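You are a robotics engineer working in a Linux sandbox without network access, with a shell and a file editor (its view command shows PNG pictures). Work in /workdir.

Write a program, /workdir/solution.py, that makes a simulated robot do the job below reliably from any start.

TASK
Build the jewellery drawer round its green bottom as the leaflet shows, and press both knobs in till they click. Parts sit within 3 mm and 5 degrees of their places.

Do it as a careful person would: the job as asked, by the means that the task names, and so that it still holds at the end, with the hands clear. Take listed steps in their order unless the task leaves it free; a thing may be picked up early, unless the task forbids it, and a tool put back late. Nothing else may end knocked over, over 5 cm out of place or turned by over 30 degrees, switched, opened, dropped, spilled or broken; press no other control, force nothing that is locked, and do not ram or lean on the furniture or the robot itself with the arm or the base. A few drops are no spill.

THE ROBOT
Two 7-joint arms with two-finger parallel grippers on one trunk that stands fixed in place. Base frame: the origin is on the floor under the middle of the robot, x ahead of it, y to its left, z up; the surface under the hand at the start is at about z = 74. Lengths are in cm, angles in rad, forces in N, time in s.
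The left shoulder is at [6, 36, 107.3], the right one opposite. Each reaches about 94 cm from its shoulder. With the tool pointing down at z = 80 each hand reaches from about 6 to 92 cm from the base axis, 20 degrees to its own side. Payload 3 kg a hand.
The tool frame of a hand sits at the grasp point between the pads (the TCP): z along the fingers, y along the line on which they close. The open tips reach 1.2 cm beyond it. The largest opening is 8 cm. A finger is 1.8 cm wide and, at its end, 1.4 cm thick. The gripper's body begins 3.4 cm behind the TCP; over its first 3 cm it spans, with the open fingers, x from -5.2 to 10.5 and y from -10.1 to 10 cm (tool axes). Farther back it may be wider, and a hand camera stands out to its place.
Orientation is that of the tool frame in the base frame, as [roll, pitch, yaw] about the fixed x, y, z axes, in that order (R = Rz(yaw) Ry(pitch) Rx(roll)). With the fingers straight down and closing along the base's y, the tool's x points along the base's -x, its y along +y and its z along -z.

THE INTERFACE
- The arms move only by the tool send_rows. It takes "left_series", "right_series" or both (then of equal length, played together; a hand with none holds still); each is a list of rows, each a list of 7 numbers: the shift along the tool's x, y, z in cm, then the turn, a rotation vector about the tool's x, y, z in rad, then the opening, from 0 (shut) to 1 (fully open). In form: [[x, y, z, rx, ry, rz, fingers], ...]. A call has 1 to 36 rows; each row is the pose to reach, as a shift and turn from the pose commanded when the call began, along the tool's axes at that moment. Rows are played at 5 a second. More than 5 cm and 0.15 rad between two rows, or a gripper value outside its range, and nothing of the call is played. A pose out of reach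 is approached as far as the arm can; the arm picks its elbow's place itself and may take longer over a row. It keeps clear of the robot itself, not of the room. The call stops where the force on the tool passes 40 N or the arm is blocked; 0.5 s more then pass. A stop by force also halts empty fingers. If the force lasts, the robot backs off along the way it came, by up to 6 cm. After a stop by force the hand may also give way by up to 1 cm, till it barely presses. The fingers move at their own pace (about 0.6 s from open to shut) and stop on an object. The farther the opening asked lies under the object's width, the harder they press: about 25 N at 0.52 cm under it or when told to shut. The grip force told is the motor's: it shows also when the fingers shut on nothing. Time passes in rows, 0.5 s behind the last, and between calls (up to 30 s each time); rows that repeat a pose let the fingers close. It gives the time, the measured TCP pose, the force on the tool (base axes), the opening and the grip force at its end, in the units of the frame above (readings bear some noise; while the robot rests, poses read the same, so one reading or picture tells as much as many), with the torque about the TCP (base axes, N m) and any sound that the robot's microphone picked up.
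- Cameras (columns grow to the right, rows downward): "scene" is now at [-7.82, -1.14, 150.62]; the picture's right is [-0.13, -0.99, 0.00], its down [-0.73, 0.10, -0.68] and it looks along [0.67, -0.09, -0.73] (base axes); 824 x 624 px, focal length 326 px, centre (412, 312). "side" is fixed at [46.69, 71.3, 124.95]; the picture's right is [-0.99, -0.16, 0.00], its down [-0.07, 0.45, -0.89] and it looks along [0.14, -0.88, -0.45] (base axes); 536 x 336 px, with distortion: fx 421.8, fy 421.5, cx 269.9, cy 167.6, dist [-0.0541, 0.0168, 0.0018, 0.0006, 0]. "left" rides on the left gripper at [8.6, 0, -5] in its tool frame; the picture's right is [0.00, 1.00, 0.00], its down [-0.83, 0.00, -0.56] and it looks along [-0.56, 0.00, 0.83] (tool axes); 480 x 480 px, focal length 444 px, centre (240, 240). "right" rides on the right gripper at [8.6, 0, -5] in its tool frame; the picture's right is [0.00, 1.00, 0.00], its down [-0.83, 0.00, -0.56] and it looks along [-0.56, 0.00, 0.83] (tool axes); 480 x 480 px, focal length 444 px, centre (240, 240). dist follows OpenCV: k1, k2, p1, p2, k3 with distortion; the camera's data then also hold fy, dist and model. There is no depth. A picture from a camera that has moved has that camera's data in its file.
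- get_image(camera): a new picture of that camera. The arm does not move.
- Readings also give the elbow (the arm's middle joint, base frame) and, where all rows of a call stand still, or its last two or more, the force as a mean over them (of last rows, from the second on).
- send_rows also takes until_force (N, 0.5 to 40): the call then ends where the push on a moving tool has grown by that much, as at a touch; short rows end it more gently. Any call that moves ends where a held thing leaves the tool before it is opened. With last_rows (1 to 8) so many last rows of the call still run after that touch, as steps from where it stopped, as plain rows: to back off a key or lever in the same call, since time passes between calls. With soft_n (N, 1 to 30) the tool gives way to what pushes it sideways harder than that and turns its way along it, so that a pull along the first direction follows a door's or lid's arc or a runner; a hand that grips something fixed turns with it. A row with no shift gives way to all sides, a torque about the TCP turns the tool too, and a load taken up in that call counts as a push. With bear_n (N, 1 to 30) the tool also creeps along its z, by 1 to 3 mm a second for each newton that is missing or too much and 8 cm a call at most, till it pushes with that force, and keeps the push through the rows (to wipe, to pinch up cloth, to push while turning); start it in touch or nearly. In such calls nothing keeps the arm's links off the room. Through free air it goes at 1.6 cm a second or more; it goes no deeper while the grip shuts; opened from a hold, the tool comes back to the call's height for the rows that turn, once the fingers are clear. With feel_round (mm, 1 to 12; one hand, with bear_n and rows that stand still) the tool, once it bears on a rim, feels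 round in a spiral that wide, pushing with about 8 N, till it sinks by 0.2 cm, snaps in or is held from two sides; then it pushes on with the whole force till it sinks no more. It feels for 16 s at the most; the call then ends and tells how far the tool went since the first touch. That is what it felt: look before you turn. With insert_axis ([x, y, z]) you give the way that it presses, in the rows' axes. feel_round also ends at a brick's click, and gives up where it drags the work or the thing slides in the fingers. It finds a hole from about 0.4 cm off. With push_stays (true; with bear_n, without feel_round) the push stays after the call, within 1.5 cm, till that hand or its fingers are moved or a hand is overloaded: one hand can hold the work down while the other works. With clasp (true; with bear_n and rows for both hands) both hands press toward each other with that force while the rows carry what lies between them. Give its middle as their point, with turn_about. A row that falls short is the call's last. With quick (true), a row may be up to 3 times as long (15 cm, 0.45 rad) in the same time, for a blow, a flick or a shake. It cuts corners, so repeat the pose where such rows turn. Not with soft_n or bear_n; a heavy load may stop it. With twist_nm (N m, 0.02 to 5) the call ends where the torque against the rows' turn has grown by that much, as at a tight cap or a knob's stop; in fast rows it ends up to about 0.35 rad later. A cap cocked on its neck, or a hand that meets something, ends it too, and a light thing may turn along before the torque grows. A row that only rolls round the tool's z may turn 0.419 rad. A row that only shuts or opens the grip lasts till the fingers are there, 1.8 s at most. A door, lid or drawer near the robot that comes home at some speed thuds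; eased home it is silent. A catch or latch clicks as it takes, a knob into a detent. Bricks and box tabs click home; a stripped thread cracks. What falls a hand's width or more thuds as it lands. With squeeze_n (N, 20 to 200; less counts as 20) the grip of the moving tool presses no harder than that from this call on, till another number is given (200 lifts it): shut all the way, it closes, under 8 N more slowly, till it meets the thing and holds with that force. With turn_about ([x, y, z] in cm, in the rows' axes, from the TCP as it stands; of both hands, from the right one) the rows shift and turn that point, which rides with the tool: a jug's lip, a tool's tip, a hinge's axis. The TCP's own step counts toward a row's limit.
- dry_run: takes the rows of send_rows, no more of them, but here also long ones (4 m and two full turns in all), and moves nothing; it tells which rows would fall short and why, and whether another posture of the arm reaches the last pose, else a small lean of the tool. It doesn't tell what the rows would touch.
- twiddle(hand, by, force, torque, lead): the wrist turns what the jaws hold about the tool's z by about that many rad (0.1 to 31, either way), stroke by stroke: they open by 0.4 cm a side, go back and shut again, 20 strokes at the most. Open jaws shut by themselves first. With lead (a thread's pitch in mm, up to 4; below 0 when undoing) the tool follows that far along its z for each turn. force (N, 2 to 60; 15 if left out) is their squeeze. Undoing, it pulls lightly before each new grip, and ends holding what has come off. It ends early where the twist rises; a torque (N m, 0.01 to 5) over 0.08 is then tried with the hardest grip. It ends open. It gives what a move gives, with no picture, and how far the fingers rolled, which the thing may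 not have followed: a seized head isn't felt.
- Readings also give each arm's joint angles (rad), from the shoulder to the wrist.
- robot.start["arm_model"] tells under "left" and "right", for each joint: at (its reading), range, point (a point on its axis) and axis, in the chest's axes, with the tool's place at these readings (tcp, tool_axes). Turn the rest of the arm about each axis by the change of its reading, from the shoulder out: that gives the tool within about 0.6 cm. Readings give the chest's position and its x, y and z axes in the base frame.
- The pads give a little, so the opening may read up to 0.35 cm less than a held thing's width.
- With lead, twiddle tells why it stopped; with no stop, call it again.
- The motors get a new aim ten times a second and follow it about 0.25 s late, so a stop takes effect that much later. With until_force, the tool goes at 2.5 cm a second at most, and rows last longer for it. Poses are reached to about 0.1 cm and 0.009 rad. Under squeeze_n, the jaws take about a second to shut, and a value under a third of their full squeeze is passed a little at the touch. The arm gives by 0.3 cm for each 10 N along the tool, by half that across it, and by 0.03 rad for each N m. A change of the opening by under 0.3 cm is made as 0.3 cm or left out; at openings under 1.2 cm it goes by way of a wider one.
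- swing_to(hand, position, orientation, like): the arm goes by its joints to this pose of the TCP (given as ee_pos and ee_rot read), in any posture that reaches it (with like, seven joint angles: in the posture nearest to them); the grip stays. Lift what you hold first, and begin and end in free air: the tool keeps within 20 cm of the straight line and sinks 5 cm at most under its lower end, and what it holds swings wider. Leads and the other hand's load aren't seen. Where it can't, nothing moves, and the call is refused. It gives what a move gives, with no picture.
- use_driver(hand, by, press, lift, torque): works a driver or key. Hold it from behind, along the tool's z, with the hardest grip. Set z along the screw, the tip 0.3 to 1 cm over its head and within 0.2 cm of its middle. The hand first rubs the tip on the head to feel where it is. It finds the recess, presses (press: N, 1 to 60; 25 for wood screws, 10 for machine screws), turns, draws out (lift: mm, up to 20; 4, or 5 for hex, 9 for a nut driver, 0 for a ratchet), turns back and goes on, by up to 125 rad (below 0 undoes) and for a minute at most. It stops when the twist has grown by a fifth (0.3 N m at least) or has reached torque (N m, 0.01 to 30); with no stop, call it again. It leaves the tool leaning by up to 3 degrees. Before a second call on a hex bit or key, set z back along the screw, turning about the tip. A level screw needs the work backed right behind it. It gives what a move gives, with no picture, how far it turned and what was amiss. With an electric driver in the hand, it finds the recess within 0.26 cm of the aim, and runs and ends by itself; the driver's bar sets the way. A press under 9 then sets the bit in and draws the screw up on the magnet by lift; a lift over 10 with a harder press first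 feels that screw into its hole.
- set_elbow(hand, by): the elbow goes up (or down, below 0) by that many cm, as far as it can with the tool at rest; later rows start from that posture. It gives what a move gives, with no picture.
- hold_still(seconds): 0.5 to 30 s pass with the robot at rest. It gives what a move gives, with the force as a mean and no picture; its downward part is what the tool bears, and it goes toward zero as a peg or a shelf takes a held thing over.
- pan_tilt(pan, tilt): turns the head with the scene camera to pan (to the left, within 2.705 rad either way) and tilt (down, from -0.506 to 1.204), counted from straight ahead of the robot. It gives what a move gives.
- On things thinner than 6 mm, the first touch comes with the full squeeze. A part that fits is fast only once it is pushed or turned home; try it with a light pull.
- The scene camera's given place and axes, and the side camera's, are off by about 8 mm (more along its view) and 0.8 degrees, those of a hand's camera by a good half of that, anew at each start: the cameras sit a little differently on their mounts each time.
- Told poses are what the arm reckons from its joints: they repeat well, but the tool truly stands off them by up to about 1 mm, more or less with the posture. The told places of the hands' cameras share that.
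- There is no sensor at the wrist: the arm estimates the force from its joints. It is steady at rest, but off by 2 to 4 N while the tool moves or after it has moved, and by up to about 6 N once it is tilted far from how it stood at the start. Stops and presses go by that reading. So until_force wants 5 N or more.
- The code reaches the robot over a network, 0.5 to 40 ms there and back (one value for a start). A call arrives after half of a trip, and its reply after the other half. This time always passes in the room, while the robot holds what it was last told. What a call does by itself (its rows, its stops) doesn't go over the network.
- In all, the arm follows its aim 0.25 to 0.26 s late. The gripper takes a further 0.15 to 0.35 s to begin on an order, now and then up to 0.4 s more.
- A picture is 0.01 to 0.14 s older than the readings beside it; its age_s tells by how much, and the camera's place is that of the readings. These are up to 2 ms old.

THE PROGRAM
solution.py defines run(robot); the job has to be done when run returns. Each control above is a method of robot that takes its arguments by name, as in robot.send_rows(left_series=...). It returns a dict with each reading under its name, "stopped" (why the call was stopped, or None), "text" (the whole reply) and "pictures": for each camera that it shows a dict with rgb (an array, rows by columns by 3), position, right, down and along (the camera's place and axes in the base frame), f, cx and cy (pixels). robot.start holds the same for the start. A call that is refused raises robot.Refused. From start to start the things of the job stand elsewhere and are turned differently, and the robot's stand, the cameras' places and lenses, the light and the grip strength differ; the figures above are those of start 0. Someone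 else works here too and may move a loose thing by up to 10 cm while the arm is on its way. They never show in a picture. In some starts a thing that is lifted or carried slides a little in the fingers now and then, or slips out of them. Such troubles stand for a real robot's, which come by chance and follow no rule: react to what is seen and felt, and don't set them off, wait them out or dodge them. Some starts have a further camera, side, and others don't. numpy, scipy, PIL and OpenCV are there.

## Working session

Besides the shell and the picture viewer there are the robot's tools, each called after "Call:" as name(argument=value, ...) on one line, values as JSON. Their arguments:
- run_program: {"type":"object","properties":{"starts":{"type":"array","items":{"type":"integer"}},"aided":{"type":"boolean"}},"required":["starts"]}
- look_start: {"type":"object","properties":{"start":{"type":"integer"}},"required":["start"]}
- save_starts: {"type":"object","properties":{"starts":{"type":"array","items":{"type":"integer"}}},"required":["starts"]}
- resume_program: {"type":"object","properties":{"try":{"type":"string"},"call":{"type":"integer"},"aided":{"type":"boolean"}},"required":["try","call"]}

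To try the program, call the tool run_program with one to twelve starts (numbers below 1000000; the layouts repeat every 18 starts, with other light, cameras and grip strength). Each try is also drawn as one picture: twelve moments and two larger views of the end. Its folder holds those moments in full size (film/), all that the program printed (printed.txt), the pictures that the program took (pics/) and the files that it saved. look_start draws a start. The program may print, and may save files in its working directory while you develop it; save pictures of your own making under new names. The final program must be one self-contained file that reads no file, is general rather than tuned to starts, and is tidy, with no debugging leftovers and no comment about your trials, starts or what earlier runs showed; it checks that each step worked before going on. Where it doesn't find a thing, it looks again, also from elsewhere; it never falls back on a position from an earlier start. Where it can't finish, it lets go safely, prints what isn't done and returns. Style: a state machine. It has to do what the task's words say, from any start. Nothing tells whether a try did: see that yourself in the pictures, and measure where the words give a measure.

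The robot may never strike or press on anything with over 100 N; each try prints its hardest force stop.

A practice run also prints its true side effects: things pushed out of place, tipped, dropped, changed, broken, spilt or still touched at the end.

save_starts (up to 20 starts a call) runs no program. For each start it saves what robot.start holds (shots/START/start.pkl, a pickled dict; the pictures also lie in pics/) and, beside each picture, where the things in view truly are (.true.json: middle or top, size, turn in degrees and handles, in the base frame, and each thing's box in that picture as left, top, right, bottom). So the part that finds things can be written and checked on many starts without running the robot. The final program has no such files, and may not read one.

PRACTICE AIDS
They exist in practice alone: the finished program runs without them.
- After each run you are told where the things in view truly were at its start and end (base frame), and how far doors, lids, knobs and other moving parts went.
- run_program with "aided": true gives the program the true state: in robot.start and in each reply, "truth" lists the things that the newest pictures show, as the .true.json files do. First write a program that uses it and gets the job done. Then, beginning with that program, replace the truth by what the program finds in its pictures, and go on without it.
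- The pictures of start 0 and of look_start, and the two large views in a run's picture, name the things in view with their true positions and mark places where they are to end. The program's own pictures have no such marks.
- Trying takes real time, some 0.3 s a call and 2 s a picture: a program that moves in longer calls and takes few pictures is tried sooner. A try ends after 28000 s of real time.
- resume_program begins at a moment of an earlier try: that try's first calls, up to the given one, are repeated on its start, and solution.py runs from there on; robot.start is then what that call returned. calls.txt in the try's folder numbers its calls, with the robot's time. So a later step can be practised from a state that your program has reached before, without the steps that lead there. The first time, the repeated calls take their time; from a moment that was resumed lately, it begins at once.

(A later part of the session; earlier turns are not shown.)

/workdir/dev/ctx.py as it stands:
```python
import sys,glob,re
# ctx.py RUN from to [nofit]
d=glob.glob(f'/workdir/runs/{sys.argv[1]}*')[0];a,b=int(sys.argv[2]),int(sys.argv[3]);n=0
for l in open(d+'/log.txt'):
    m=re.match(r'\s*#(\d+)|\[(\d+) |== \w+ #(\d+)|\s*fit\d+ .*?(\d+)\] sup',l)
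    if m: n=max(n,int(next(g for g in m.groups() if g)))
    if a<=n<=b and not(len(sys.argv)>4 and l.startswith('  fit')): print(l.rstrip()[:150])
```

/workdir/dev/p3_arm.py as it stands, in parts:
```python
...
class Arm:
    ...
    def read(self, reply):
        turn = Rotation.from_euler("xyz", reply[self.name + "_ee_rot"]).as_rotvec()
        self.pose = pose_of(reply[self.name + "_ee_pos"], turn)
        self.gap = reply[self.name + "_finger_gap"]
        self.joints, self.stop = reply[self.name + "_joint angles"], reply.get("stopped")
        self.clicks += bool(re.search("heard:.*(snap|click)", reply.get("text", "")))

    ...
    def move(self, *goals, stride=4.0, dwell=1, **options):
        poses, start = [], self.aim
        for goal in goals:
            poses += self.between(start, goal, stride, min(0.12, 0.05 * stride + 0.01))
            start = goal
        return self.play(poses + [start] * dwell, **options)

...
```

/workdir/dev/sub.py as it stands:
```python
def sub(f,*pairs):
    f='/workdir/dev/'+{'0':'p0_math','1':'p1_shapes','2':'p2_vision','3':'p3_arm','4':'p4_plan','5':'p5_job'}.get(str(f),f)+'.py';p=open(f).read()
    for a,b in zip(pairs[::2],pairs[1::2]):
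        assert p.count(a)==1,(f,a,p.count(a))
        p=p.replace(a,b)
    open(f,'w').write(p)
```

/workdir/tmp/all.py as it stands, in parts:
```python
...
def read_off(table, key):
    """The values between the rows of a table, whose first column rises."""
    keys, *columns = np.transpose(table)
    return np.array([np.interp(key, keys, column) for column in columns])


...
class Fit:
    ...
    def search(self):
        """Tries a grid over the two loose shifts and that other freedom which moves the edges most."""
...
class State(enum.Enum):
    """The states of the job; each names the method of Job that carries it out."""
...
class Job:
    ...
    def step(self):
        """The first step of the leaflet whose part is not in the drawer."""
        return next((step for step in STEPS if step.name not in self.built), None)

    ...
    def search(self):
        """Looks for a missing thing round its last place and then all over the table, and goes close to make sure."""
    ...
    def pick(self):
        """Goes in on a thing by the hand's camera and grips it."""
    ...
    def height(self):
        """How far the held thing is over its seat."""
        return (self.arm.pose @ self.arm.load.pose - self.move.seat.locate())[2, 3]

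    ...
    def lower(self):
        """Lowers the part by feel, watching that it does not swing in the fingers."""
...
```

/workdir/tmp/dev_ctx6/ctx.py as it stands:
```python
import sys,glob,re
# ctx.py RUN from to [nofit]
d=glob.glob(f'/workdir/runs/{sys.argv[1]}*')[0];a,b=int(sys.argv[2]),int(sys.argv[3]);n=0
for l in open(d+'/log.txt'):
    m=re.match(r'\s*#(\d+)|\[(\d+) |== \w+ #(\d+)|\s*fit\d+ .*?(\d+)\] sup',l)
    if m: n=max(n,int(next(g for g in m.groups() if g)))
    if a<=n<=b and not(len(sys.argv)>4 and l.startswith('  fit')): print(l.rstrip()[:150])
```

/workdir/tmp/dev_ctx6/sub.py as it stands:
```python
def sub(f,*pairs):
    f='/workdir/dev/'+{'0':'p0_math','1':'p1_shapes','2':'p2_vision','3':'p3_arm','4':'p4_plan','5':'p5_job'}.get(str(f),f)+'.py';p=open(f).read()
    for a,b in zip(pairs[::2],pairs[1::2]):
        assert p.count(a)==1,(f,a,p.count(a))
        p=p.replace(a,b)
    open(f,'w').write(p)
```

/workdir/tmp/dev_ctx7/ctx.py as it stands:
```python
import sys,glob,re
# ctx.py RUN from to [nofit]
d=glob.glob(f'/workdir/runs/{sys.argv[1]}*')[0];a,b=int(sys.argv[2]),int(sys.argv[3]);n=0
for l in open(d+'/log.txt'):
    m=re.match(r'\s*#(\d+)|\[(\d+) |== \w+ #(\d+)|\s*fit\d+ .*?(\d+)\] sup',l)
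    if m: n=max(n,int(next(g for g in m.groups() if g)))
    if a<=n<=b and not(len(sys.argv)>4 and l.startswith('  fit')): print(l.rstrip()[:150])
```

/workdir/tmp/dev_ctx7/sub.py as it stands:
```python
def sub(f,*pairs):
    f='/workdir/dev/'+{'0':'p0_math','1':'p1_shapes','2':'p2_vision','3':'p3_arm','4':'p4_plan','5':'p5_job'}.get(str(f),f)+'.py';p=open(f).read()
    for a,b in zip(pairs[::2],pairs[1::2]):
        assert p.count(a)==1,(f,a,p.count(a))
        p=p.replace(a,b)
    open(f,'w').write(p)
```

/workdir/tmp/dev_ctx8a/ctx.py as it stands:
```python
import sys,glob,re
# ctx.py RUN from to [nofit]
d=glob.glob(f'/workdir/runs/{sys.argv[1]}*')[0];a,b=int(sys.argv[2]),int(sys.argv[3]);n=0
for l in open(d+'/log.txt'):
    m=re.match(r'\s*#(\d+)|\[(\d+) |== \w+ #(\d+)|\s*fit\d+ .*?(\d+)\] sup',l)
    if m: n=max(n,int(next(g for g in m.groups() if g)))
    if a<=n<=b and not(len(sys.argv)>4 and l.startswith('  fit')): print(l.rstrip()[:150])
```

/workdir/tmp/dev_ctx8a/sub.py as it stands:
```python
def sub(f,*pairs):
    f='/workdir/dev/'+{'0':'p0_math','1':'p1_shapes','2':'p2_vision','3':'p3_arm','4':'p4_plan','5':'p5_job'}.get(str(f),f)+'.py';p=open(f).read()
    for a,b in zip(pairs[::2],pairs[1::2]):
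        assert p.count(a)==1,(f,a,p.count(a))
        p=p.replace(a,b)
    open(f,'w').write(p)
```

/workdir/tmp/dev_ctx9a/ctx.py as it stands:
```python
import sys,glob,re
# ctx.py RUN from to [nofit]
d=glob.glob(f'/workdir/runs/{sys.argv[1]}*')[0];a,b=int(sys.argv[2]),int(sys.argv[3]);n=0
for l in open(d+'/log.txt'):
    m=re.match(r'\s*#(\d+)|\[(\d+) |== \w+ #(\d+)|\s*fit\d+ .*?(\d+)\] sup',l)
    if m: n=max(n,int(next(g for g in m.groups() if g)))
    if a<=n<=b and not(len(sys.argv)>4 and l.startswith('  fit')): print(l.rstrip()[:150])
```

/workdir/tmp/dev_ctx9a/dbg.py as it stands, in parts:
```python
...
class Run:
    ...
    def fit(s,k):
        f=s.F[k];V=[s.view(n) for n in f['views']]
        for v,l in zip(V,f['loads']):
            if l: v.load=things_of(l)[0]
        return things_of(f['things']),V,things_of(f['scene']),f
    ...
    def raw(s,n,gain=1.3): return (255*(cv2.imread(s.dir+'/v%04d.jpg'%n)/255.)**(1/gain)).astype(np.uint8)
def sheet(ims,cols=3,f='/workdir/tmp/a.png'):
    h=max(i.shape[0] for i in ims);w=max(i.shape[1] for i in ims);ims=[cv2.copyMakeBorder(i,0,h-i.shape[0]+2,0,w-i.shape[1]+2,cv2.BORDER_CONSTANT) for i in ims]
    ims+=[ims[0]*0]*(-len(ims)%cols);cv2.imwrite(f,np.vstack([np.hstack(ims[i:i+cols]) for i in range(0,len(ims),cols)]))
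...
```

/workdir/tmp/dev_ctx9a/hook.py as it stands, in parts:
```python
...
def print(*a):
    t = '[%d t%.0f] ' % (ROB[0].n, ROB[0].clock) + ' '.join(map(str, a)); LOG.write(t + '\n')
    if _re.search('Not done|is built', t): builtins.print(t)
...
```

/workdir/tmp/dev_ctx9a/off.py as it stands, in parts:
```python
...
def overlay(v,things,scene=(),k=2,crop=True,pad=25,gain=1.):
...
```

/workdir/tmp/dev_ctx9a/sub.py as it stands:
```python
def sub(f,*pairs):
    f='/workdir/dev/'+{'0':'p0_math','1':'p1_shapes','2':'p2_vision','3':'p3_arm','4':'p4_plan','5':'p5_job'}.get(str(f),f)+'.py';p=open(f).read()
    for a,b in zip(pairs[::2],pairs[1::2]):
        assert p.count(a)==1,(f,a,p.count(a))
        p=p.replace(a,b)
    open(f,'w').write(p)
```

```bash
cd /workdir && export OMP_NUM_THREADS=1 OPENBLAS_NUM_THREADS=1 && cat tmp/s1.py; python3 tmp/s1.py 025 026 | cut -c1-200
```

```text
exec(open('/workdir/dev/dbg.py').read())
import collections
np.set_printoptions(precision=2,suppress=True)
P={'face':('drawer face',(0,-6.7)),'left side':('drawer side',(-9.8,.7)),'right side':('drawer side',(9.8,.7)),'end':('drawer end',(0,6.4)),'long divider':('long divider',(0,0))}
E=collections.defaultdict(list);RUN=collections.defaultdict(list)
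for pre in sys.argv[1:]:
 for d in sorted(glob.glob(f'runs/{pre}*')):
    if not glob.glob(d+'/debug.pkl'): continue
    R=Run(d.split('/')[1]);seen=set();last=None
    for n,S in sorted(R.S.items()):
        k=len(S['built'])
        if S['state']!='plan' or k in seen or k<6: continue
        seen.add(k);m=max(v for v in R.V if v<=n);T=R.V[m]['truth'];b=[t for t in T if t['name']=='lined drawer bottom']
        if not b: continue
        b=np.array(b[0]['centre'])[:2];Rm=S['built']['bottom'][1][:2,:2].T;o=[]
        for name,(tn,q) in P.items():
            c=[np.array(t['centre'])[:2] for t in T if t['name']==tn];own=S['built'][name][1][:2,3]
            c=min(c,key=lambda x:norm(x-own),default=None)
            if c is not None and norm(c-own)<1: o.append(Rm@(c-b)-q)
        o=np.mean(o,0);last=b if last is None else last
        E[k].append(np.r_[o,Rm@(b-last)]);last=b
for k in sorted(E): e=np.array(E[k]);print(k,STEPS[k-2].name.ljust(14),len(e),'frame-bottom',e.mean(0)[:2],e.std(0)[:2],'bottom moved',e.mean(0)[2:],e.std(0)[2:])
6 long divider   23 frame-bottom [0.01 0.04] [0.07 0.05] bottom moved [0. 0.] [0. 0.]
7 left divider   23 frame-bottom [-0.    0.04] [0.06 0.05] bottom moved [0.01 0.07] [0.05 0.06]
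8 right divider  23 frame-bottom [-0.01  0.05] [0.04 0.03] bottom moved [0.02 0.05] [0.05 0.07]
9 back roll      23 frame-bottom [-0.03  0.06] [0.05 0.03] bottom moved [-0. -0.] [0.02 0.  ]
10 middle roll    23 frame-bottom [-0.03  0.06] [0.04 0.04] bottom moved [-0.01  0.03] [0.04 0.08]
11 front roll     23 frame-bottom [-0.01  0.05] [0.05 0.04] bottom moved [-0.06 -0.  ] [0.06 0.03]
12 pillow         23 frame-bottom [0.03 0.01] [0.04 0.04] bottom moved [ 0.14 -0.01] [0.09 0.03]
13 front cover    23 frame-bottom [0.01 0.  ] [0.05 0.04] bottom moved [0.02 0.  ] [0.04 0.  ]
14 back cover     23 frame-bottom [0.01 0.01] [0.05 0.05] bottom moved [0. 0.] [0. 0.]
15 front knob     23 frame-bottom [-0.01  0.02] [0.04 0.06] bottom moved [-0.01 -0.  ] [0.03 0.07]
16 back knob      21 frame-bottom [-0.04  0.04] [0.05 0.06] bottom moved [-0.01  0.02] [0.05 0.04]
17 left pull      21 frame-bottom [-0.04  0.04] [0.05 0.03] bottom moved [0.01 0.01] [0.03 0.04]
18 right pull     21 frame-bottom [-0.04  0.06] [0.05 0.04] bottom moved [-0.    0.01] [0.02 0.03]
[ctx7] run 023 aided 10/10 (49-55,57,60,62). Added DRAW_OUT, hemmed_in, novelty, wrist bend. dev/stats.py RUN.. = mean true offsets of parts vs bottom (frame was +0.11 v, -0.07 u)
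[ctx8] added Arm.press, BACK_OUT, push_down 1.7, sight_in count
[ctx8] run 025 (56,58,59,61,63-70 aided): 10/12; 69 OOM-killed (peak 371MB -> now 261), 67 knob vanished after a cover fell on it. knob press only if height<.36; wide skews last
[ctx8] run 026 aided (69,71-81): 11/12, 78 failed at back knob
```

```bash
cd /workdir && export OMP_NUM_THREADS=1 OPENBLAS_NUM_THREADS=1; python3 dev/ctx.py 026_start69 700 960 | grep -v "^  #" | grep -v "fit.* \(face\|side\|end\|roll\|pillow\|cover\|1[0-9]\) " | cut -c1-170 | head -70
```

```text
== check #701
  fit779 knob [706, 708] sup 0.70/0.65 n 167 [-0.02 -0.   -0.  ] [-0.     0.     0.017]
  fit780 knob [706, 708] sup 0.72/0.69 n 167 [ 0.01  0.01 -0.08] [-0.03   0.008  0.041]
  fit781 knob [706, 708] sup 0.75/0.71 n 157 [-0.01 -0.02 -0.03] [-0.037  0.013  0.005]
  fit782 knob [706, 708] sup 0.75/0.67 n 151 [-0.01 -0.01  0.  ] [-0.019  0.018  0.005]
  fit783 knob [706, 708] sup 0.75/0.72 n 151 [-0. -0.  0.] [-0.     0.002  0.004]
  FLAW front knob: off [ 0.   -0.02 -0.  ] turned 0.001 support 0.70 free 0.75 rise -0.04 proud None
== plan #708
== pick #709 ('knob', 'right', None, 'lean 0.00', 'width 1.3 open 2.7', '')
  fit784 knob [711] sup 0.86/0.81 n 116 [-0.02 -0.04  0.02] [0.    0.    0.005]
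  fit785 knob [711, 713] sup 0.77/0.72 n 233 [-0.03  0.03  0.08] [ 0.     0.    -0.002]
  fit786 knob [717] sup 0.68/0.36 n 92 [ 0.04 -0.01  0.12] [ 0. -0. -0.]
  fit787 knob [717] sup 0.70/0.37 n 92 [-0.1  -0.01  0.17] [-0.     0.016  0.   ]
  fit788 knob [717] sup 0.76/0.46 n 101 [-0.1  -0.    0.06] [-0.     0.007  0.   ]
== set_down #718
  fit789 knob [719] sup 0.78/0.49 n 102 [-0.   -0.    0.02] [0. 0. 0.]
== let_go #723
  fit790 knob [730, 732] sup 0.75/0.71 n 210 [0.13 0.17 0.01] [-0.     0.     0.001]
== plan #732
== pick #733 ('knob', 'right', None, 'lean 0.65', 'width 1.3 open 2.7', '')
  fit791 knob [736] sup 0.77/0.71 n 101 [ 0.01 -0.04  0.06] [-0.     0.    -0.001]
  fit792 knob [736, 738] sup 0.78/0.74 n 198 [-0.01  0.    0.09] [-0.     0.     0.001]
  fit793 knob [742] sup 0.74/0.49 n 101 [0.04 0.03 0.06] [-0.     0.     0.001]
  fit794 knob [742] sup 0.75/0.50 n 99 [ 0.   -0.02  0.1 ] [-0.024  0.     0.   ]
  fit795 knob [742] sup 0.75/0.50 n 99 [ 0.   -0.02  0.04] [-0.005  0.     0.   ]
== approach #743
  fit796 knob [747] sup 0.81/0.53 n 93 [-0.02  0.01 -0.  ] [0. 0. 0.]
  fit797 stand [747] sup 0.89/0.76 n 132 [-0.01  0.13  0.06] [0.    0.    0.002]
== align #747
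  fit798 knob [749] sup 0.83/0.55 n 93 [-0.03  0.02  0.01] [0. 0. 0.]
  fit799 stand [747, 749] sup 0.79/0.69 n 281 [-0.03 -0.05  0.1 ] [ 0.     0.    -0.001]
== lower #751
== let_go #752
== plan #754
== pick #755 ('knob', 'right', 'back knob', 'lean 0.00', 'width 1.3 open 2.7', '')
  fit800 knob [758] sup 0.08/0.02 n 93 [0.04 0.14 0.01] [ 0.    -0.     0.013]
[758 t939] pick: the knob is not where it was
== plan #758
== search #758
[776 t957] found the knob at [ 64.1 -31.6  74.7]
== plan #776
== check #776
  fit812 knob [780, 782] sup 0.76/0.73 n 167 [ 0.01  0.01 -0.03] [-0.    -0.     0.002]
== plan #782
== pick #783 ('knob', 'right', None, 'lean 0.50', 'width 1.3 open 2.7', '')
  fit813 knob [786] sup 0.77/0.74 n 99 [ 0.07 -0.08  0.17] [-0.    -0.     0.001]
  fit814 knob [786, 788] sup 0.60/0.61 n 186 [-0.15  0.02  0.05] [0.    0.    0.023]
  fit815 knob [792] sup 0.70/0.36 n 53 [0.03 0.01 0.07] [0.    0.001 0.   ]
  fit816 knob [792] sup 0.85/0.44 n 57 [-0.08  0.01  0.1 ] [0.006 0.076 0.   ]
  fit817 knob [792] sup 0.84/0.45 n 60 [-0.03  0.01  0.  ] [0.001 0.01  0.   ]
== approach #793
  fit818 knob [797] sup 0.83/0.43 n 57 [-0.03  0.02  0.  ] [ 0.001  0.    -0.   ]
== align #797
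  fit820 knob [799] sup 0.87/0.47 n 60 [-0.02  0.07  0.  ] [0. 0. 0.]
  fit821 stand [797, 799] sup 0.91/0.89 n 36 [ 0.01  0.01 -0.01] [ 0.  0. -0.]
== lower #804
== let_go #805
== plan #807
== pick #811 ('knob', 'right', 'back knob', 'lean 0.00', 'width 1.3 open 2.7', '')
  fit822 knob [813] sup 0.06/0.03 n 104 [0.16 0.08 0.01] [-0.    -0.     0.006]
[813 t1009] pick: the knob is not where it was
== plan #813
== search #813
[908 t1138] found the knob at [ 58.4 -50.1  74.9]
== plan #908
== review #908
  fit823 pull [914, 916, 918] sup 0.64/0.62 n 1129 [ 0.03 -0.04 -0.05] [-0.    -0.    -0.004]
  fit824 pull [914, 916, 918] sup 0.58/0.53 n 1726 [ 0.05 -0.04 -0.2 ] [-0.    -0.     0.027]
  fit825 knob [914, 916, 918] sup 0.54/0.47 n 124 [ 0.03 -0.21  0.09] [ 0.    -0.     0.041]
== plan #954
```

```bash
cd /workdir && export OMP_NUM_THREADS=1 OPENBLAS_NUM_THREADS=1 && python3 dev/ctx.py 026_start69 742 758 nofit | cut -c1-170;python3 dev/ctx.py 026_start69 792 813 nofit | cut -c1-170; cat > tmp/q69.py <<'E'
exec(open('/workdir/dev/dbg.py').read())
R=Run('026_start69')
def ov(k,j=-1):
    T,V,S,f=R.fit(k);v=V[j];return cv2.resize(overlay(v,T+([v.load] if v.load is not v.fingers else []),S,k=1,crop=False,gain=1.4),(480,480))
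sheet([ov(793),ov(799),ov(800),ov(814),ov(815),ov(821),ov(822),R.raw(799,1.4)],4)
E
python3 tmp/q69.py
```

```text
  #743 t920 r n4  p[48.15 10.59 76.8 ] F[-0.  2. -3.] gap1.25
== approach #743
  #744 t921 r n5  p[48.1  10.57 82.88] F[ 2. -0. -1.] gap1.25
  #745 t925 r n18  p[ 61.65 -39.18  82.89] F[ 0.  3. -3.] gap1.25
  #746 t926 r n3  p[ 61.62 -39.14  82.19] F[ 0.  1. -2.] gap1.25
== align #747
  #748 t929 r n8  p[ 61.59 -38.98  78.08] F[ 0.  3. -0.] gap1.25
  #750 t930 r n2  p[ 61.59 -38.98  77.66] F[ 1.  1. -2.] gap1.25
  #751 t930 r n2  p[ 61.58 -39.05  77.66] F[ 0.  1. -3.] gap1.25
== lower #751
  #752 t932 r n6 until=7 p[ 61.59 -39.07  77.23] F[ 0.  1. -2.] gap1.25 stopped in row 5: TOUCH
== let_go #752
  #753 t934 r n6  p[ 61.61 -39.04  77.25] F[ 1. -0. -2.] gap1.86
  #754 t936 r n6  p[ 61.56 -39.04  80.53] F[ 2.  1. -5.] gap1.86
== plan #754
== pick #755 ('knob', 'right', 'back knob', 'lean 0.00', 'width 1.3 open 2.7', '')
  #756 t937 r n3  p[ 61.55 -39.05  83.78] F[-0.  2. -2.] gap1.86
  #757 t939 r n9  p[ 61.95 -38.45  85.68] F[-0.  2. -2.] gap8.00
[758 t939] pick: the knob is not where it was
== plan #758
== search #758
  #793 t977 r n4  p[ 64.87 -31.7   76.78] F[ 0.  2. -2.] gap1.22
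== approach #793
  #794 t979 r n4  p[ 64.84 -31.67  82.77] F[ 1.  2. -3.] gap1.22
  #795 t983 r n15  p[ 61.55 -42.76  82.66] F[ 2.  1. -3.] gap1.22   FLIP [1.248, 1.154, -1.147, 2.384, -0.239, -0.005, -1.333]
  #796 t985 r n3  p[ 61.58 -42.72  82.07] F[-0.  1. -1.] gap1.22   FLIP [1.241, 1.166, -1.136, 2.377, -0.236, -0.01, -1.325]
== align #797
  #798 t987 r n8  p[ 61.61 -42.72  77.99] F[ 2.  1. -2.] gap1.22
  #800 t988 r n2  p[ 61.62 -42.69  77.53] F[ 0.  2. -3.] gap1.22
  #801 t989 r n2  p[ 61.63 -42.68  77.53] F[ 1.  1. -2.] gap1.22
  #802 t990 r n2  p[ 61.63 -42.69  77.53] F[ 1.  1. -2.] gap1.22
  #803 t990 r n2  p[ 61.63 -42.69  77.54] F[ 1.  1. -2.] gap1.22
  #804 t991 r n2  p[ 61.6  -42.78  77.56] F[ 3.  2. -3.] gap1.22
== lower #804
  #805 t993 r n6 until=7 p[ 61.55 -42.69  77.04] F[-1.  2. -2.] gap1.22 stopped in row 6: TOUCH
== let_go #805
  #806 t995 r n6  p[ 61.55 -42.69  77.04] F[-1.  2. -2.] gap1.74
  #807 t997 r n6  p[ 61.52 -42.6   80.56] F[ 0.  1. -4.] gap1.74   FLIP [1.227, 1.194, -1.11, 2.358, -0.237, -0.007, -1.29]
== plan #807
  #808 t998 r n3  p[ 61.51 -42.62  83.76] F[ 2.  2. -3.] gap1.74   FLIP [1.26, 1.122, -1.168, 2.393, -0.267, 0.017, -1.33]
  #809 t1003 r n22  p[ 51.92 -49.97 106.01] F[ 2.  2. -4.] gap7.97   FLIP [1.567, 0.525, -1.976, 2.285, 0.532, 1.141, -0.705]
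  #810 t1007 r n0 hand=right posit=[52.0, -50.0, 106.0] orien=[3.141592653589793, 2.220446049250313e-16, 3.141592653589793] like=[-0.3, -0.1, 0.0, 2.3
== pick #811 ('knob', 'right', 'back knob', 'lean 0.00', 'width 1.3 open 2.7', '')
  #812 t1009 r n8  p[ 62.05 -43.38  85.72] F[ 0.  0. -3.] gap7.97
[813 t1009] pick: the knob is not where it was
== plan #813
== search #813
```

View /workdir/tmp/a.png

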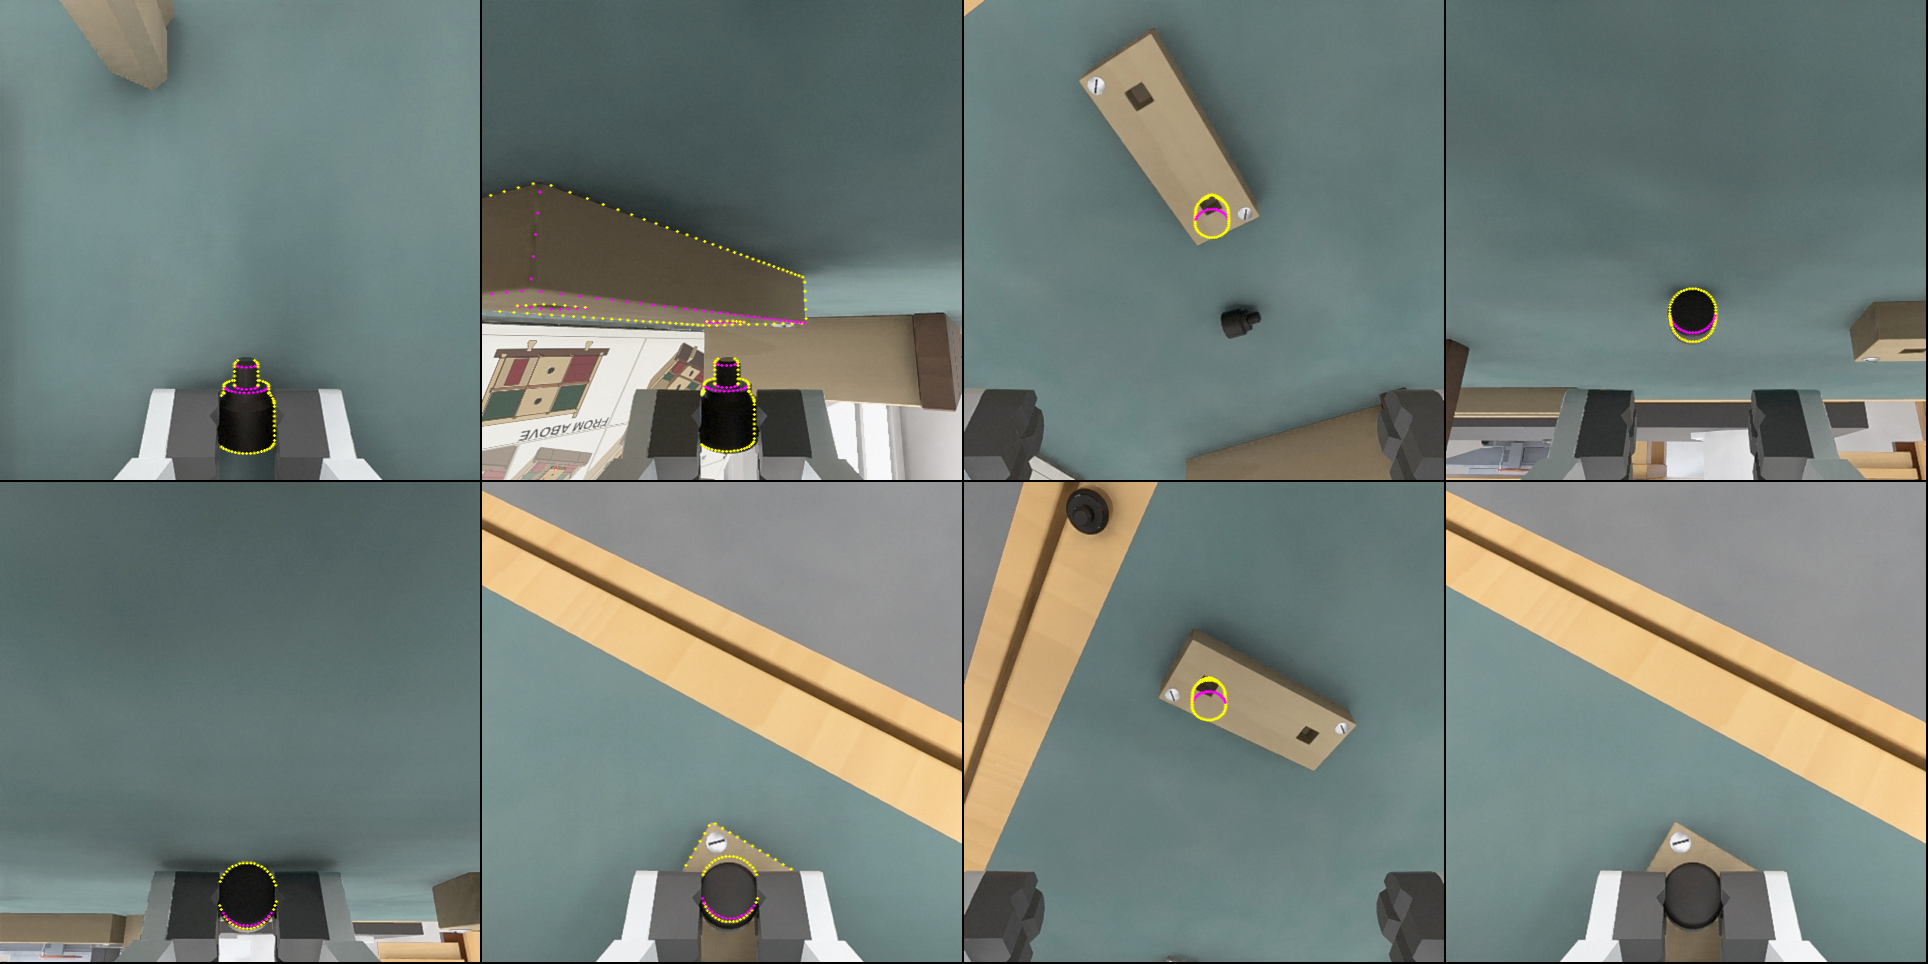

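```bash
cd /workdir && export OMP_NUM_THREADS=1 OPENBLAS_NUM_THREADS=1 && cat > tmp/k1.py <<'E'
import glob,re,os,numpy as np
rows=[]
for d in sorted(glob.glob('/workdir/runs/02[1-6]_*')):
    if not os.path.exists(d+'/log.txt'): continue
    L=open(d+'/log.txt').read()
    for m in re.finditer(r"== pick #(\d+) \('knob', '(\w+)', None, 'lean ([\d.]+)'[^\n]*\n((?:(?!== pick).*\n)*?)== lower[^\n]*\n((?:(?!== pick).*\n)*)((?:== pick.*\n)(?:(?!== ).*\n)*)",L):
        before=[l for l in m[4].split('\n') if l.startswith('  #')][-1]
        low=[l for l in m[5].split('== ')[0].split('\n') if l.startswith('  #')]
        z=lambda l:float(re.search(r'p\[(.*?)\]',l)[1].split()[2])
        f=re.search(r'fit\d+ knob.*? sup ([\d.]+)',m[6])
        rows.append((m[3],os.path.basename(d),m[1],'drop %.2f'%(z(before)-z(low[-1])),'TOUCH' if 'TOUCH' in low[-1] else '',re.search(r'F\[.*?\]',low[-1])[0],'back' if 'back_out' in m[5] else '',f and f[1],'LOST' if 'not where' in m[6] else ''))
for r in sorted(rows): print(*r)
E
python3 tmp/k1.py
```

```text
0.40 021_start45 539 drop 0.87  F[ 1. -0. -2.]  0.66 
0.40 021_start46 696 drop 0.83  F[2. 0. 1.]  0.66 
0.40 023_start53 967 drop 0.80  F[-1. -1. -2.]  0.65 
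0.40 023_start55 561 drop 0.78  F[0. 1. 6.]  0.65 
0.40 023_start62 733 drop 0.68  F[-1. -2.  3.]  0.70 
0.40 025_start63 649 drop 0.84  F[ 1. -1.  4.]  0.66 
0.40 025_start68 949 drop 0.76  F[-1. -1.  1.]  0.64 
0.40 026_start69 652 drop 0.45  F[0. 1. 6.]  0.58 
0.40 026_start73 586 drop 0.79  F[-1. -0.  1.]  0.65 
0.40 026_start74 790 drop 0.78  F[-1.  2.  1.]  0.65 
0.40 026_start80 833 drop 0.82  F[-2.  1.  0.]  0.65 
0.40 026_start81 590 drop 0.81  F[-1.  1. -0.]  0.58 
0.40 026_start81 669 drop 0.73  F[ 0. -0.  2.]  0.61 
0.49 025_start56 855 drop 0.83  F[ 2. -2.  1.]  0.64 
0.50 021_start40 685 drop 0.87  F[-2.  2. -1.]  0.66 
0.50 021_start41 580 drop 0.72  F[3. 0. 4.]  0.61 
0.50 021_start47 718 drop 0.86  F[-2. -2.  1.]  0.61 
0.50 021_start48 629 drop 0.81  F[-3.  0.  0.]  0.63 
0.50 023_start50 1168 drop 0.77  F[1. 1. 5.]  0.63 
0.50 023_start51 808 drop 0.85  F[-4. -1.  2.]  0.60 
0.50 023_start54 753 drop 0.82  F[ 0. -3. -0.]  0.67 
0.50 023_start57 697 drop 0.82  F[-1.  4. -4.]  0.64 
0.50 025_start58 626 drop 0.59  F[-2. -3.  8.]  0.63 
0.50 025_start59 659 drop 0.82  F[ 2. -2. -0.]  0.67 
0.50 025_start61 613 drop 0.85  F[-2. -1. -1.]  0.63 
0.50 025_start64 608 drop 0.80  F[-0.  4.  2.]  0.69 
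0.50 025_start65 981 drop 0.75  F[2. 1. 1.]  0.71 
0.50 025_start68 1024 drop 0.69  F[1. 3. 5.]  0.67 
0.50 026_start69 783 drop 0.52 TOUCH F[-1.  2. -2.]  0.06 LOST
0.50 026_start71 603 drop 0.78  F[ 0. -0.  2.]  0.66 
0.50 026_start72 709 drop 0.27 TOUCH F[1. 3. 4.] back 0.59 
0.50 026_start75 670 drop 0.81  F[ 1.  0. -1.]  0.59 
0.50 026_start75 745 drop 0.70  F[-0.  0.  1.]  0.61 
0.50 026_start76 584 drop 0.42 TOUCH F[4. 1. 2.]  0.64 
0.50 026_start77 588 drop 0.79  F[-0.  2. -0.]  0.70 
0.50 026_start79 591 drop 0.80  F[-1.  1.  4.]  0.64 
0.52 025_start65 1059 drop 0.01 TOUCH F[2. 1. 1.] back 0.64 
0.55 023_start49 850 drop 0.80  F[ 2.  0. -2.]  0.67 
0.65 021_start47 637 drop 0.79  F[ 2. -1.  3.]  0.67 
0.65 023_start50 1076 drop 0.79  F[-2. -4. -0.]  0.66 
0.65 023_start51 884 drop 0.84  F[-1. -2.  1.]  0.59 
0.65 023_start52 621 drop 0.75  F[-1.  0.  0.]  0.64 
0.65 023_start52 702 drop 0.82  F[-1.  0.  1.]  0.64 
0.65 023_start55 637 drop 0.84  F[1. 1. 3.]  0.69 
0.65 023_start60 796 drop 0.84  F[-0. -2.  0.]  0.61 
0.65 025_start56 772 drop 0.85  F[ 1.  0. -2.]  0.66 
0.65 025_start61 693 drop 0.81  F[ 1. -2. -2.]  0.66 
0.65 025_start63 729 drop 0.81  F[ 1.  2. -0.]  0.68 
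0.65 025_start65 815 drop 0.77  F[-1.  1.  1.]  0.64 
0.65 025_start70 636 drop 0.78  F[-1.  1. -1.]  0.64 
0.65 026_start69 733 drop 0.43 TOUCH F[ 0.  1. -2.]  0.08 LOST
0.65 026_start79 677 drop 0.79  F[ 1. -1.  2.]  0.63 
0.85 021_start38 611 drop 0.80  F[ 1. -0.  1.]  0.64 
0.85 021_start38 691 drop 0.85  F[ 0. -1.  1.]  0.66 
0.85 021_start40 799 drop 0.83  F[-1. -1. -0.]  0.63 
0.85 021_start41 663 drop 0.72  F[0. 0. 4.]  0.66 
0.85 021_start46 613 drop 0.61  F[2. 5. 5.]  0.66 
0.85 021_start48 713 drop 0.80  F[1. 1. 1.]  0.58 
0.85 022_start45 621 drop 0.82  F[-1. -3.  1.]  0.60 
0.85 023_start49 584 drop 0.72  F[-0.  3.  4.]  0.59 
0.85 023_start49 787 drop 0.79  F[-1.  1.  2.]  0.68 
0.85 023_start49 937 drop 0.77  F[-0.  2.  3.]  0.63 
0.85 023_start53 881 drop 0.85  F[-1.  1. -1.]  0.59 
0.85 023_start54 662 drop 0.78  F[-2. -3. -1.]  0.68 
0.85 023_start57 620 drop 0.85  F[0. 2. 1.]  0.59 
0.85 023_start60 608 drop 0.80  F[-2.  1.  0.]  0.62 
0.85 023_start62 653 drop 0.80  F[-0.  0. -0.]  0.65 
0.85 025_start56 692 drop 0.74 TOUCH F[ 2. -3.  1.]  0.69 
0.85 025_start58 705 drop 0.76  F[-2.  0.  1.]  0.62 
0.85 025_start59 755 drop 0.85  F[-4.  0. -2.]  0.60 
0.85 025_start64 526 drop 0.88  F[-1. -1.  1.]  0.62 
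0.85 025_start65 902 drop 0.78  F[ 1. -1.  1.]  0.68 
0.85 025_start66 643 drop 0.79  F[-3.  0. -1.]  0.65 
0.85 025_start66 726 drop 0.84  F[-1.  2. -1.]  0.63 
0.85 025_start67 687 drop 0.89  F[0. 1. 3.]  0.63 
0.85 025_start70 559 drop 0.76  F[-0.  0. -0.]  0.64 
0.85 026_start69 985 drop 0.82  F[ 0.  0. -3.]  0.60 
0.85 026_start71 663 drop 0.82  F[1. 1. 1.]  0.63 
0.85 026_start72 656 drop 0.80  F[4. 2. 1.]  0.65 
0.85 026_start73 662 drop 0.92  F[-1.  2. -3.]  0.64 
0.85 026_start74 846 drop 0.74  F[ 1. -0. -1.]  0.63 
0.85 026_start76 671 drop 0.75  F[1. 2. 2.]  0.61 
0.85 026_start78 581 drop 0.81  F[-1.  2. -1.]  0.58 
0.85 026_start80 757 drop 0.80  F[0. 1. 1.]  0.66 
```

```bash
cd /workdir && export OMP_NUM_THREADS=1 OPENBLAS_NUM_THREADS=1 && cat > tmp/e.py <<'E'
import sys; sys.path.insert(0,'/workdir/dev')
from sub import sub
sub(5,'''        aside = self.NUDGES[self.move.attempt] + (read_off(step.dodge, height) if step else np.zeros(2))
''','''        nudge = np.array(self.NUDGES[self.move.attempt])
        aside = nudge + read_off(step.dodge, height) if step else 1.8 * nudge
''','''        if seat.step and move.thing.kind == "knob":
            return State.SNAP_IN if self.height() < 0.36 + 0.04 * move.attempt else State.BACK_OUT
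        if seat.step and not seat.release:
''','''        if not seat.step:
            return State.LET_GO if self.height() < seat.release + 0.22 else State.BACK_OUT
        if move.thing.kind == "knob":
            return State.SNAP_IN if self.height() < 0.36 + 0.04 * move.attempt else State.BACK_OUT
        if not seat.release:
''')
E
python3 tmp/e.py; cat tmp/t6.py; (python3 tmp/t9.py 0 19 20 22 24 25 28 29 31 > tmp/o1.txt 2>&1 &  python3 tmp/t9.py 33 38 39 40 41 43 44 45 > tmp/o2.txt 2>&1; wait); cat tmp/o1.txt tmp/o2.txt | cut -c1-420
```

```text
exec(open('/workdir/dev/off.py').read())
class Rb:
    class Refused(Exception): pass
    def dry_run(s,**k): return {'text':'ok'}
def mkjob(s):
    r=Rb();r.start=pickle.load(open(f'/workdir/shots/{s%18}/start.pkl','rb'));J=Job(r);J.overviews=1
    c=f'tmp/stock{s}.pkl'
    try:
        d,m=pickle.load(open(c,'rb'));T=[[Thing(k,p,None if c is None else Shape([Hull(c)])) for k,p,c in g] for g in d];J.fixed,J.loose,J.built,J.mat=T[0],T[1],{'bottom':T[2][0]},Hull(m)
    except FileNotFoundError:
        V,arms=survey(s);J.take_stock(Finder(V));pickle.dump(([[(t.kind,t.pose,t.shape.corners if t.kind=='rack' else None) for t in g] for g in (J.fixed,J.loose,[J.bottom])],J.mat.corners),open(c,'wb'))
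    for a in J.arms: a.aim=a.pose=a.rest
    J.travel=lambda *a:None
    return J
class FL: pass
def tele(J):
    m=J.move;lean=np.degrees(np.arccos(-m.grip.on(m.thing)[2,2].clip(-1,1)));J.arms.sort(key=lambda a:a is not m.arm)
    for a in J.arms: a.load=None;a.aim=a.pose=a.rest
    plan_route(m.arm,m.grip.on(m.thing)@shift(z=-9),8,J.scene)
    m.thing.pose=m.seat.locate()@m.seat.rests;m.thing.steady=True
    if m.seat.offer: m.arm.load=FL();m.arm.load.thing=m.thing;m.arm.aim=m.arm.pose=m.thing.pose@m.grip.tool;m.arm.gap=m.grip.width
    if m.seat.step: J.loose.remove(m.thing);J.built[m.seat.step.name]=m.thing
    return m.arm.name[0].upper()+('' if m.seat.step else '^' if m.seat.offer else '*' if not m.seat.anchors else '+')+m.thing.kind[:6].strip()+('%.0f'%lean if lean>2 else '')+('' if m.grip.square else 's')
def slide(J):
    b=J.bottom;p0=b.pose;n=0
    while off_site(b.pose,J.site)>=.7:
        sc=J.others(b);o=next((pose for pt,way,pose in plan_strokes(b,J.site,sc) if plan_touch([pt],3.,way,yaw_of(b.pose),J.arms,sc)),None)
        if o is None or n>15: raise Trouble('stuck %d off %.1f'%(n,off_site(b.pose,J.site)))
        b.pose=o;n+=1
    J.site=b.pose;J.approved.add('bottom')
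    return 'SITE %s %.0f->%.0f (%d)'%((J.site[:2,3]-p0[:2,3]).round(),np.degrees(yaw_of(p0)),np.degrees(yaw_of(J.site)),n)
def sim(J,until=None):
    L=[]
    try:
        while len(L)<45 and not(until and until(J)):
            st=J.plan()
            if st is State.PICK: L.append(tele(J))
            elif st is State.SLIDE_BOTTOM: L.append(slide(J))
            elif st is State.DRAW_OUT:
                for t in J.unracked:
                    o=t.kind==J.step.kind and next(plan_drags(t,J.mat,J.arms,J.others(t)),None)
                    if o: t.pose=pose_of(o[1])@t.pose;L.append('DRAG*%s%s'%(t.kind,o[1][:2].round()));break
                else: raise Trouble('no way')
            else: break
        if st is State.FINISH and J.step: L.append('GAVE UP')
    except Trouble as e: L.append('TROUBLE '+str(e))
    return L
if __name__=='__main__' and len(sys.argv)>1 and 't6' in sys.argv[0]:
  for s in map(int,sys.argv[1:]):
    J=mkjob(s);t=time.time();L=sim(J)
    print(s,'%.0fs'%(time.time()-t),*L,flush=True)
0 5s SITE [-7. 11.] -21->-88 (4) Lface Lleft s Rright Rend Rlong d Lshort Lshort Rroll Rroll Rroll R*pillow47s Rpillow Rcover26 Rcover R+knob49 Rknob R+knob29 Rknob Rpull Lpull
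19 5s R*cover SITE [-2. -4.] -92->-90 (1) Rface Lleft s Lright Lend Llong d Lshort Lshort Lroll Rroll Rroll Rpillow Rcover Rcover R+knob23 Rknob R*knob14 R+knob37 Rknob Lpull L*pull Lpull
20 3s SITE [-7.  1.] -92->-92 (1) Lface Lleft s Lright Rend Llong d Lshort Lshort Rroll Rroll17 Rroll R*pillow14 Rpillow Rcover Rcover R+knob23 Rknob R+knob49 Rknob Rpull Rpull
22 5s R*pull SITE [-2.  0.] -89->-89 (1) Rface Lleft s Lright Lend Llong d Lshort Lshort Lroll Lroll Rroll Rpillow Rcover Rcover R+knob29 Rknob R*knob R+knob49 Rknob Lpull Lpull
24 5s SITE [-3.  3.] -80->-90 (1) Lface Lleft s Lright Rend Rlong d Lshort Lshort Rroll Rroll Rroll Rpillow17 Rcover R*cover Rcover R+knob49 Rknob R*knob R+knob29 Rknob L*pull14 Lpull17 Rpull34
25 4s L*roll SITE [-4.  1.] -84->-91 (1) Lface Lleft s Rright Rend Rlong d Rshort Lshort Rroll Rroll Rroll Rpillow Rcover Rcover R+knob29 Rknob L*knob R+knob37 Rknob Lpull Lpull
28 3s SITE [-7. -5.] -91->-91 (1) L*knob14 Lface Lleft s Lright Lend Llong d Lshort Lshort Rroll Rroll Rroll17 Rpillow Lcover34 Lcover L+knob49 Rknob R+knob49 Rknob Rpull Rpull
29 4s R*knob14 SITE [-2.  1.] -95->-95 (1) Rface26 Lleft s Lright Rend Rlong d Lshort Lshort Rroll Rroll Rroll Rpillow Rcover Rcover R+knob37 Rknob R*knob L+knob29 Rknob Rpull Lpull
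31 3s SITE [-4.  5.] -96->-96 (1) Lface Lleft s Lright Lend Llong d Lshort Lshort Rroll Rroll17 Rroll Rpillow Lcover Rcover9 R+knob49 Rknob L*knob R+knob29 Rknob Rpull Rpull
33 8s L*knob SITE [0. 0.] -91->-91 (0) R*knob Rface Rleft s Rright Rend Rlong d Lshort Lshort Rroll Rroll R*roll31s Rroll R*pillow Rpillow Rcover Rcover R*knob R+knob29 Rknob R*knob R+knob23 Rknob Rpull Rpull
38 3s SITE [-7.  1.] -92->-92 (1) Lface Lleft s Lright Rend Llong d Lshort Lshort Rroll Rroll17 Rroll R*pillow14 Rpillow Rcover Rcover R+knob23 Rknob R+knob49 Rknob Rpull Rpull
39 5s R*knob SITE [-2.  0.] -86->-86 (1) Rface Lleft s Rright Rend Rlong d Lshort Lshort Rroll Rroll Rroll Rpillow Rcover Rcover R+knob29 Rknob R*knob R+knob29 Rknob Rpull Rpull9
40 3s R*pull SITE [-2.  0.] -89->-89 (1) Rface Lleft s Lright Lend Llong d Lshort Lshort Lroll Lroll Rroll Rpillow Rcover Rcover L+knob49 Rknob R+knob49 Rknob Lpull34 Lpull
41 5s R*knob29 SITE [-7.  3.] -93->-93 (1) L*pull Lface Lleft s Lright Lend Llong d Lshort Lshort Rroll Rroll Rroll Rpillow Lcover26 Lcover R+knob29 Rknob R*knob14 L+knob49 Rknob Rpull Lpull
43 4s R*roll SITE [-4.  1.] -84->-84 (1) Rface Rleft s Rright Rend Rlong d Rshort Lshort Rroll Rroll Rroll Rpillow Rcover Rcover R+knob29 Rknob R*knob14 R+knob37 Rknob Lpull Lpull
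44 8s L*knob SITE [-5.  0.] -114->-90 (3) Lface Lleft s Lright Rend Llong d Lshort Lshort Rroll Rroll Rroll Rpillow9 Rcover Rcover R+knob49 Rknob R*knob7s R+knob37 Rknob Rpull Rpull
45 3s SITE [1. 1.] -97->-97 (1) Lface Lleft s Lright Lend Llong d Lshort Lshort Lroll Rroll Rroll Rpillow Rcover Lcover R+knob23 Rknob L*knob29 R+knob49 Rknob Rpull Rpull
```

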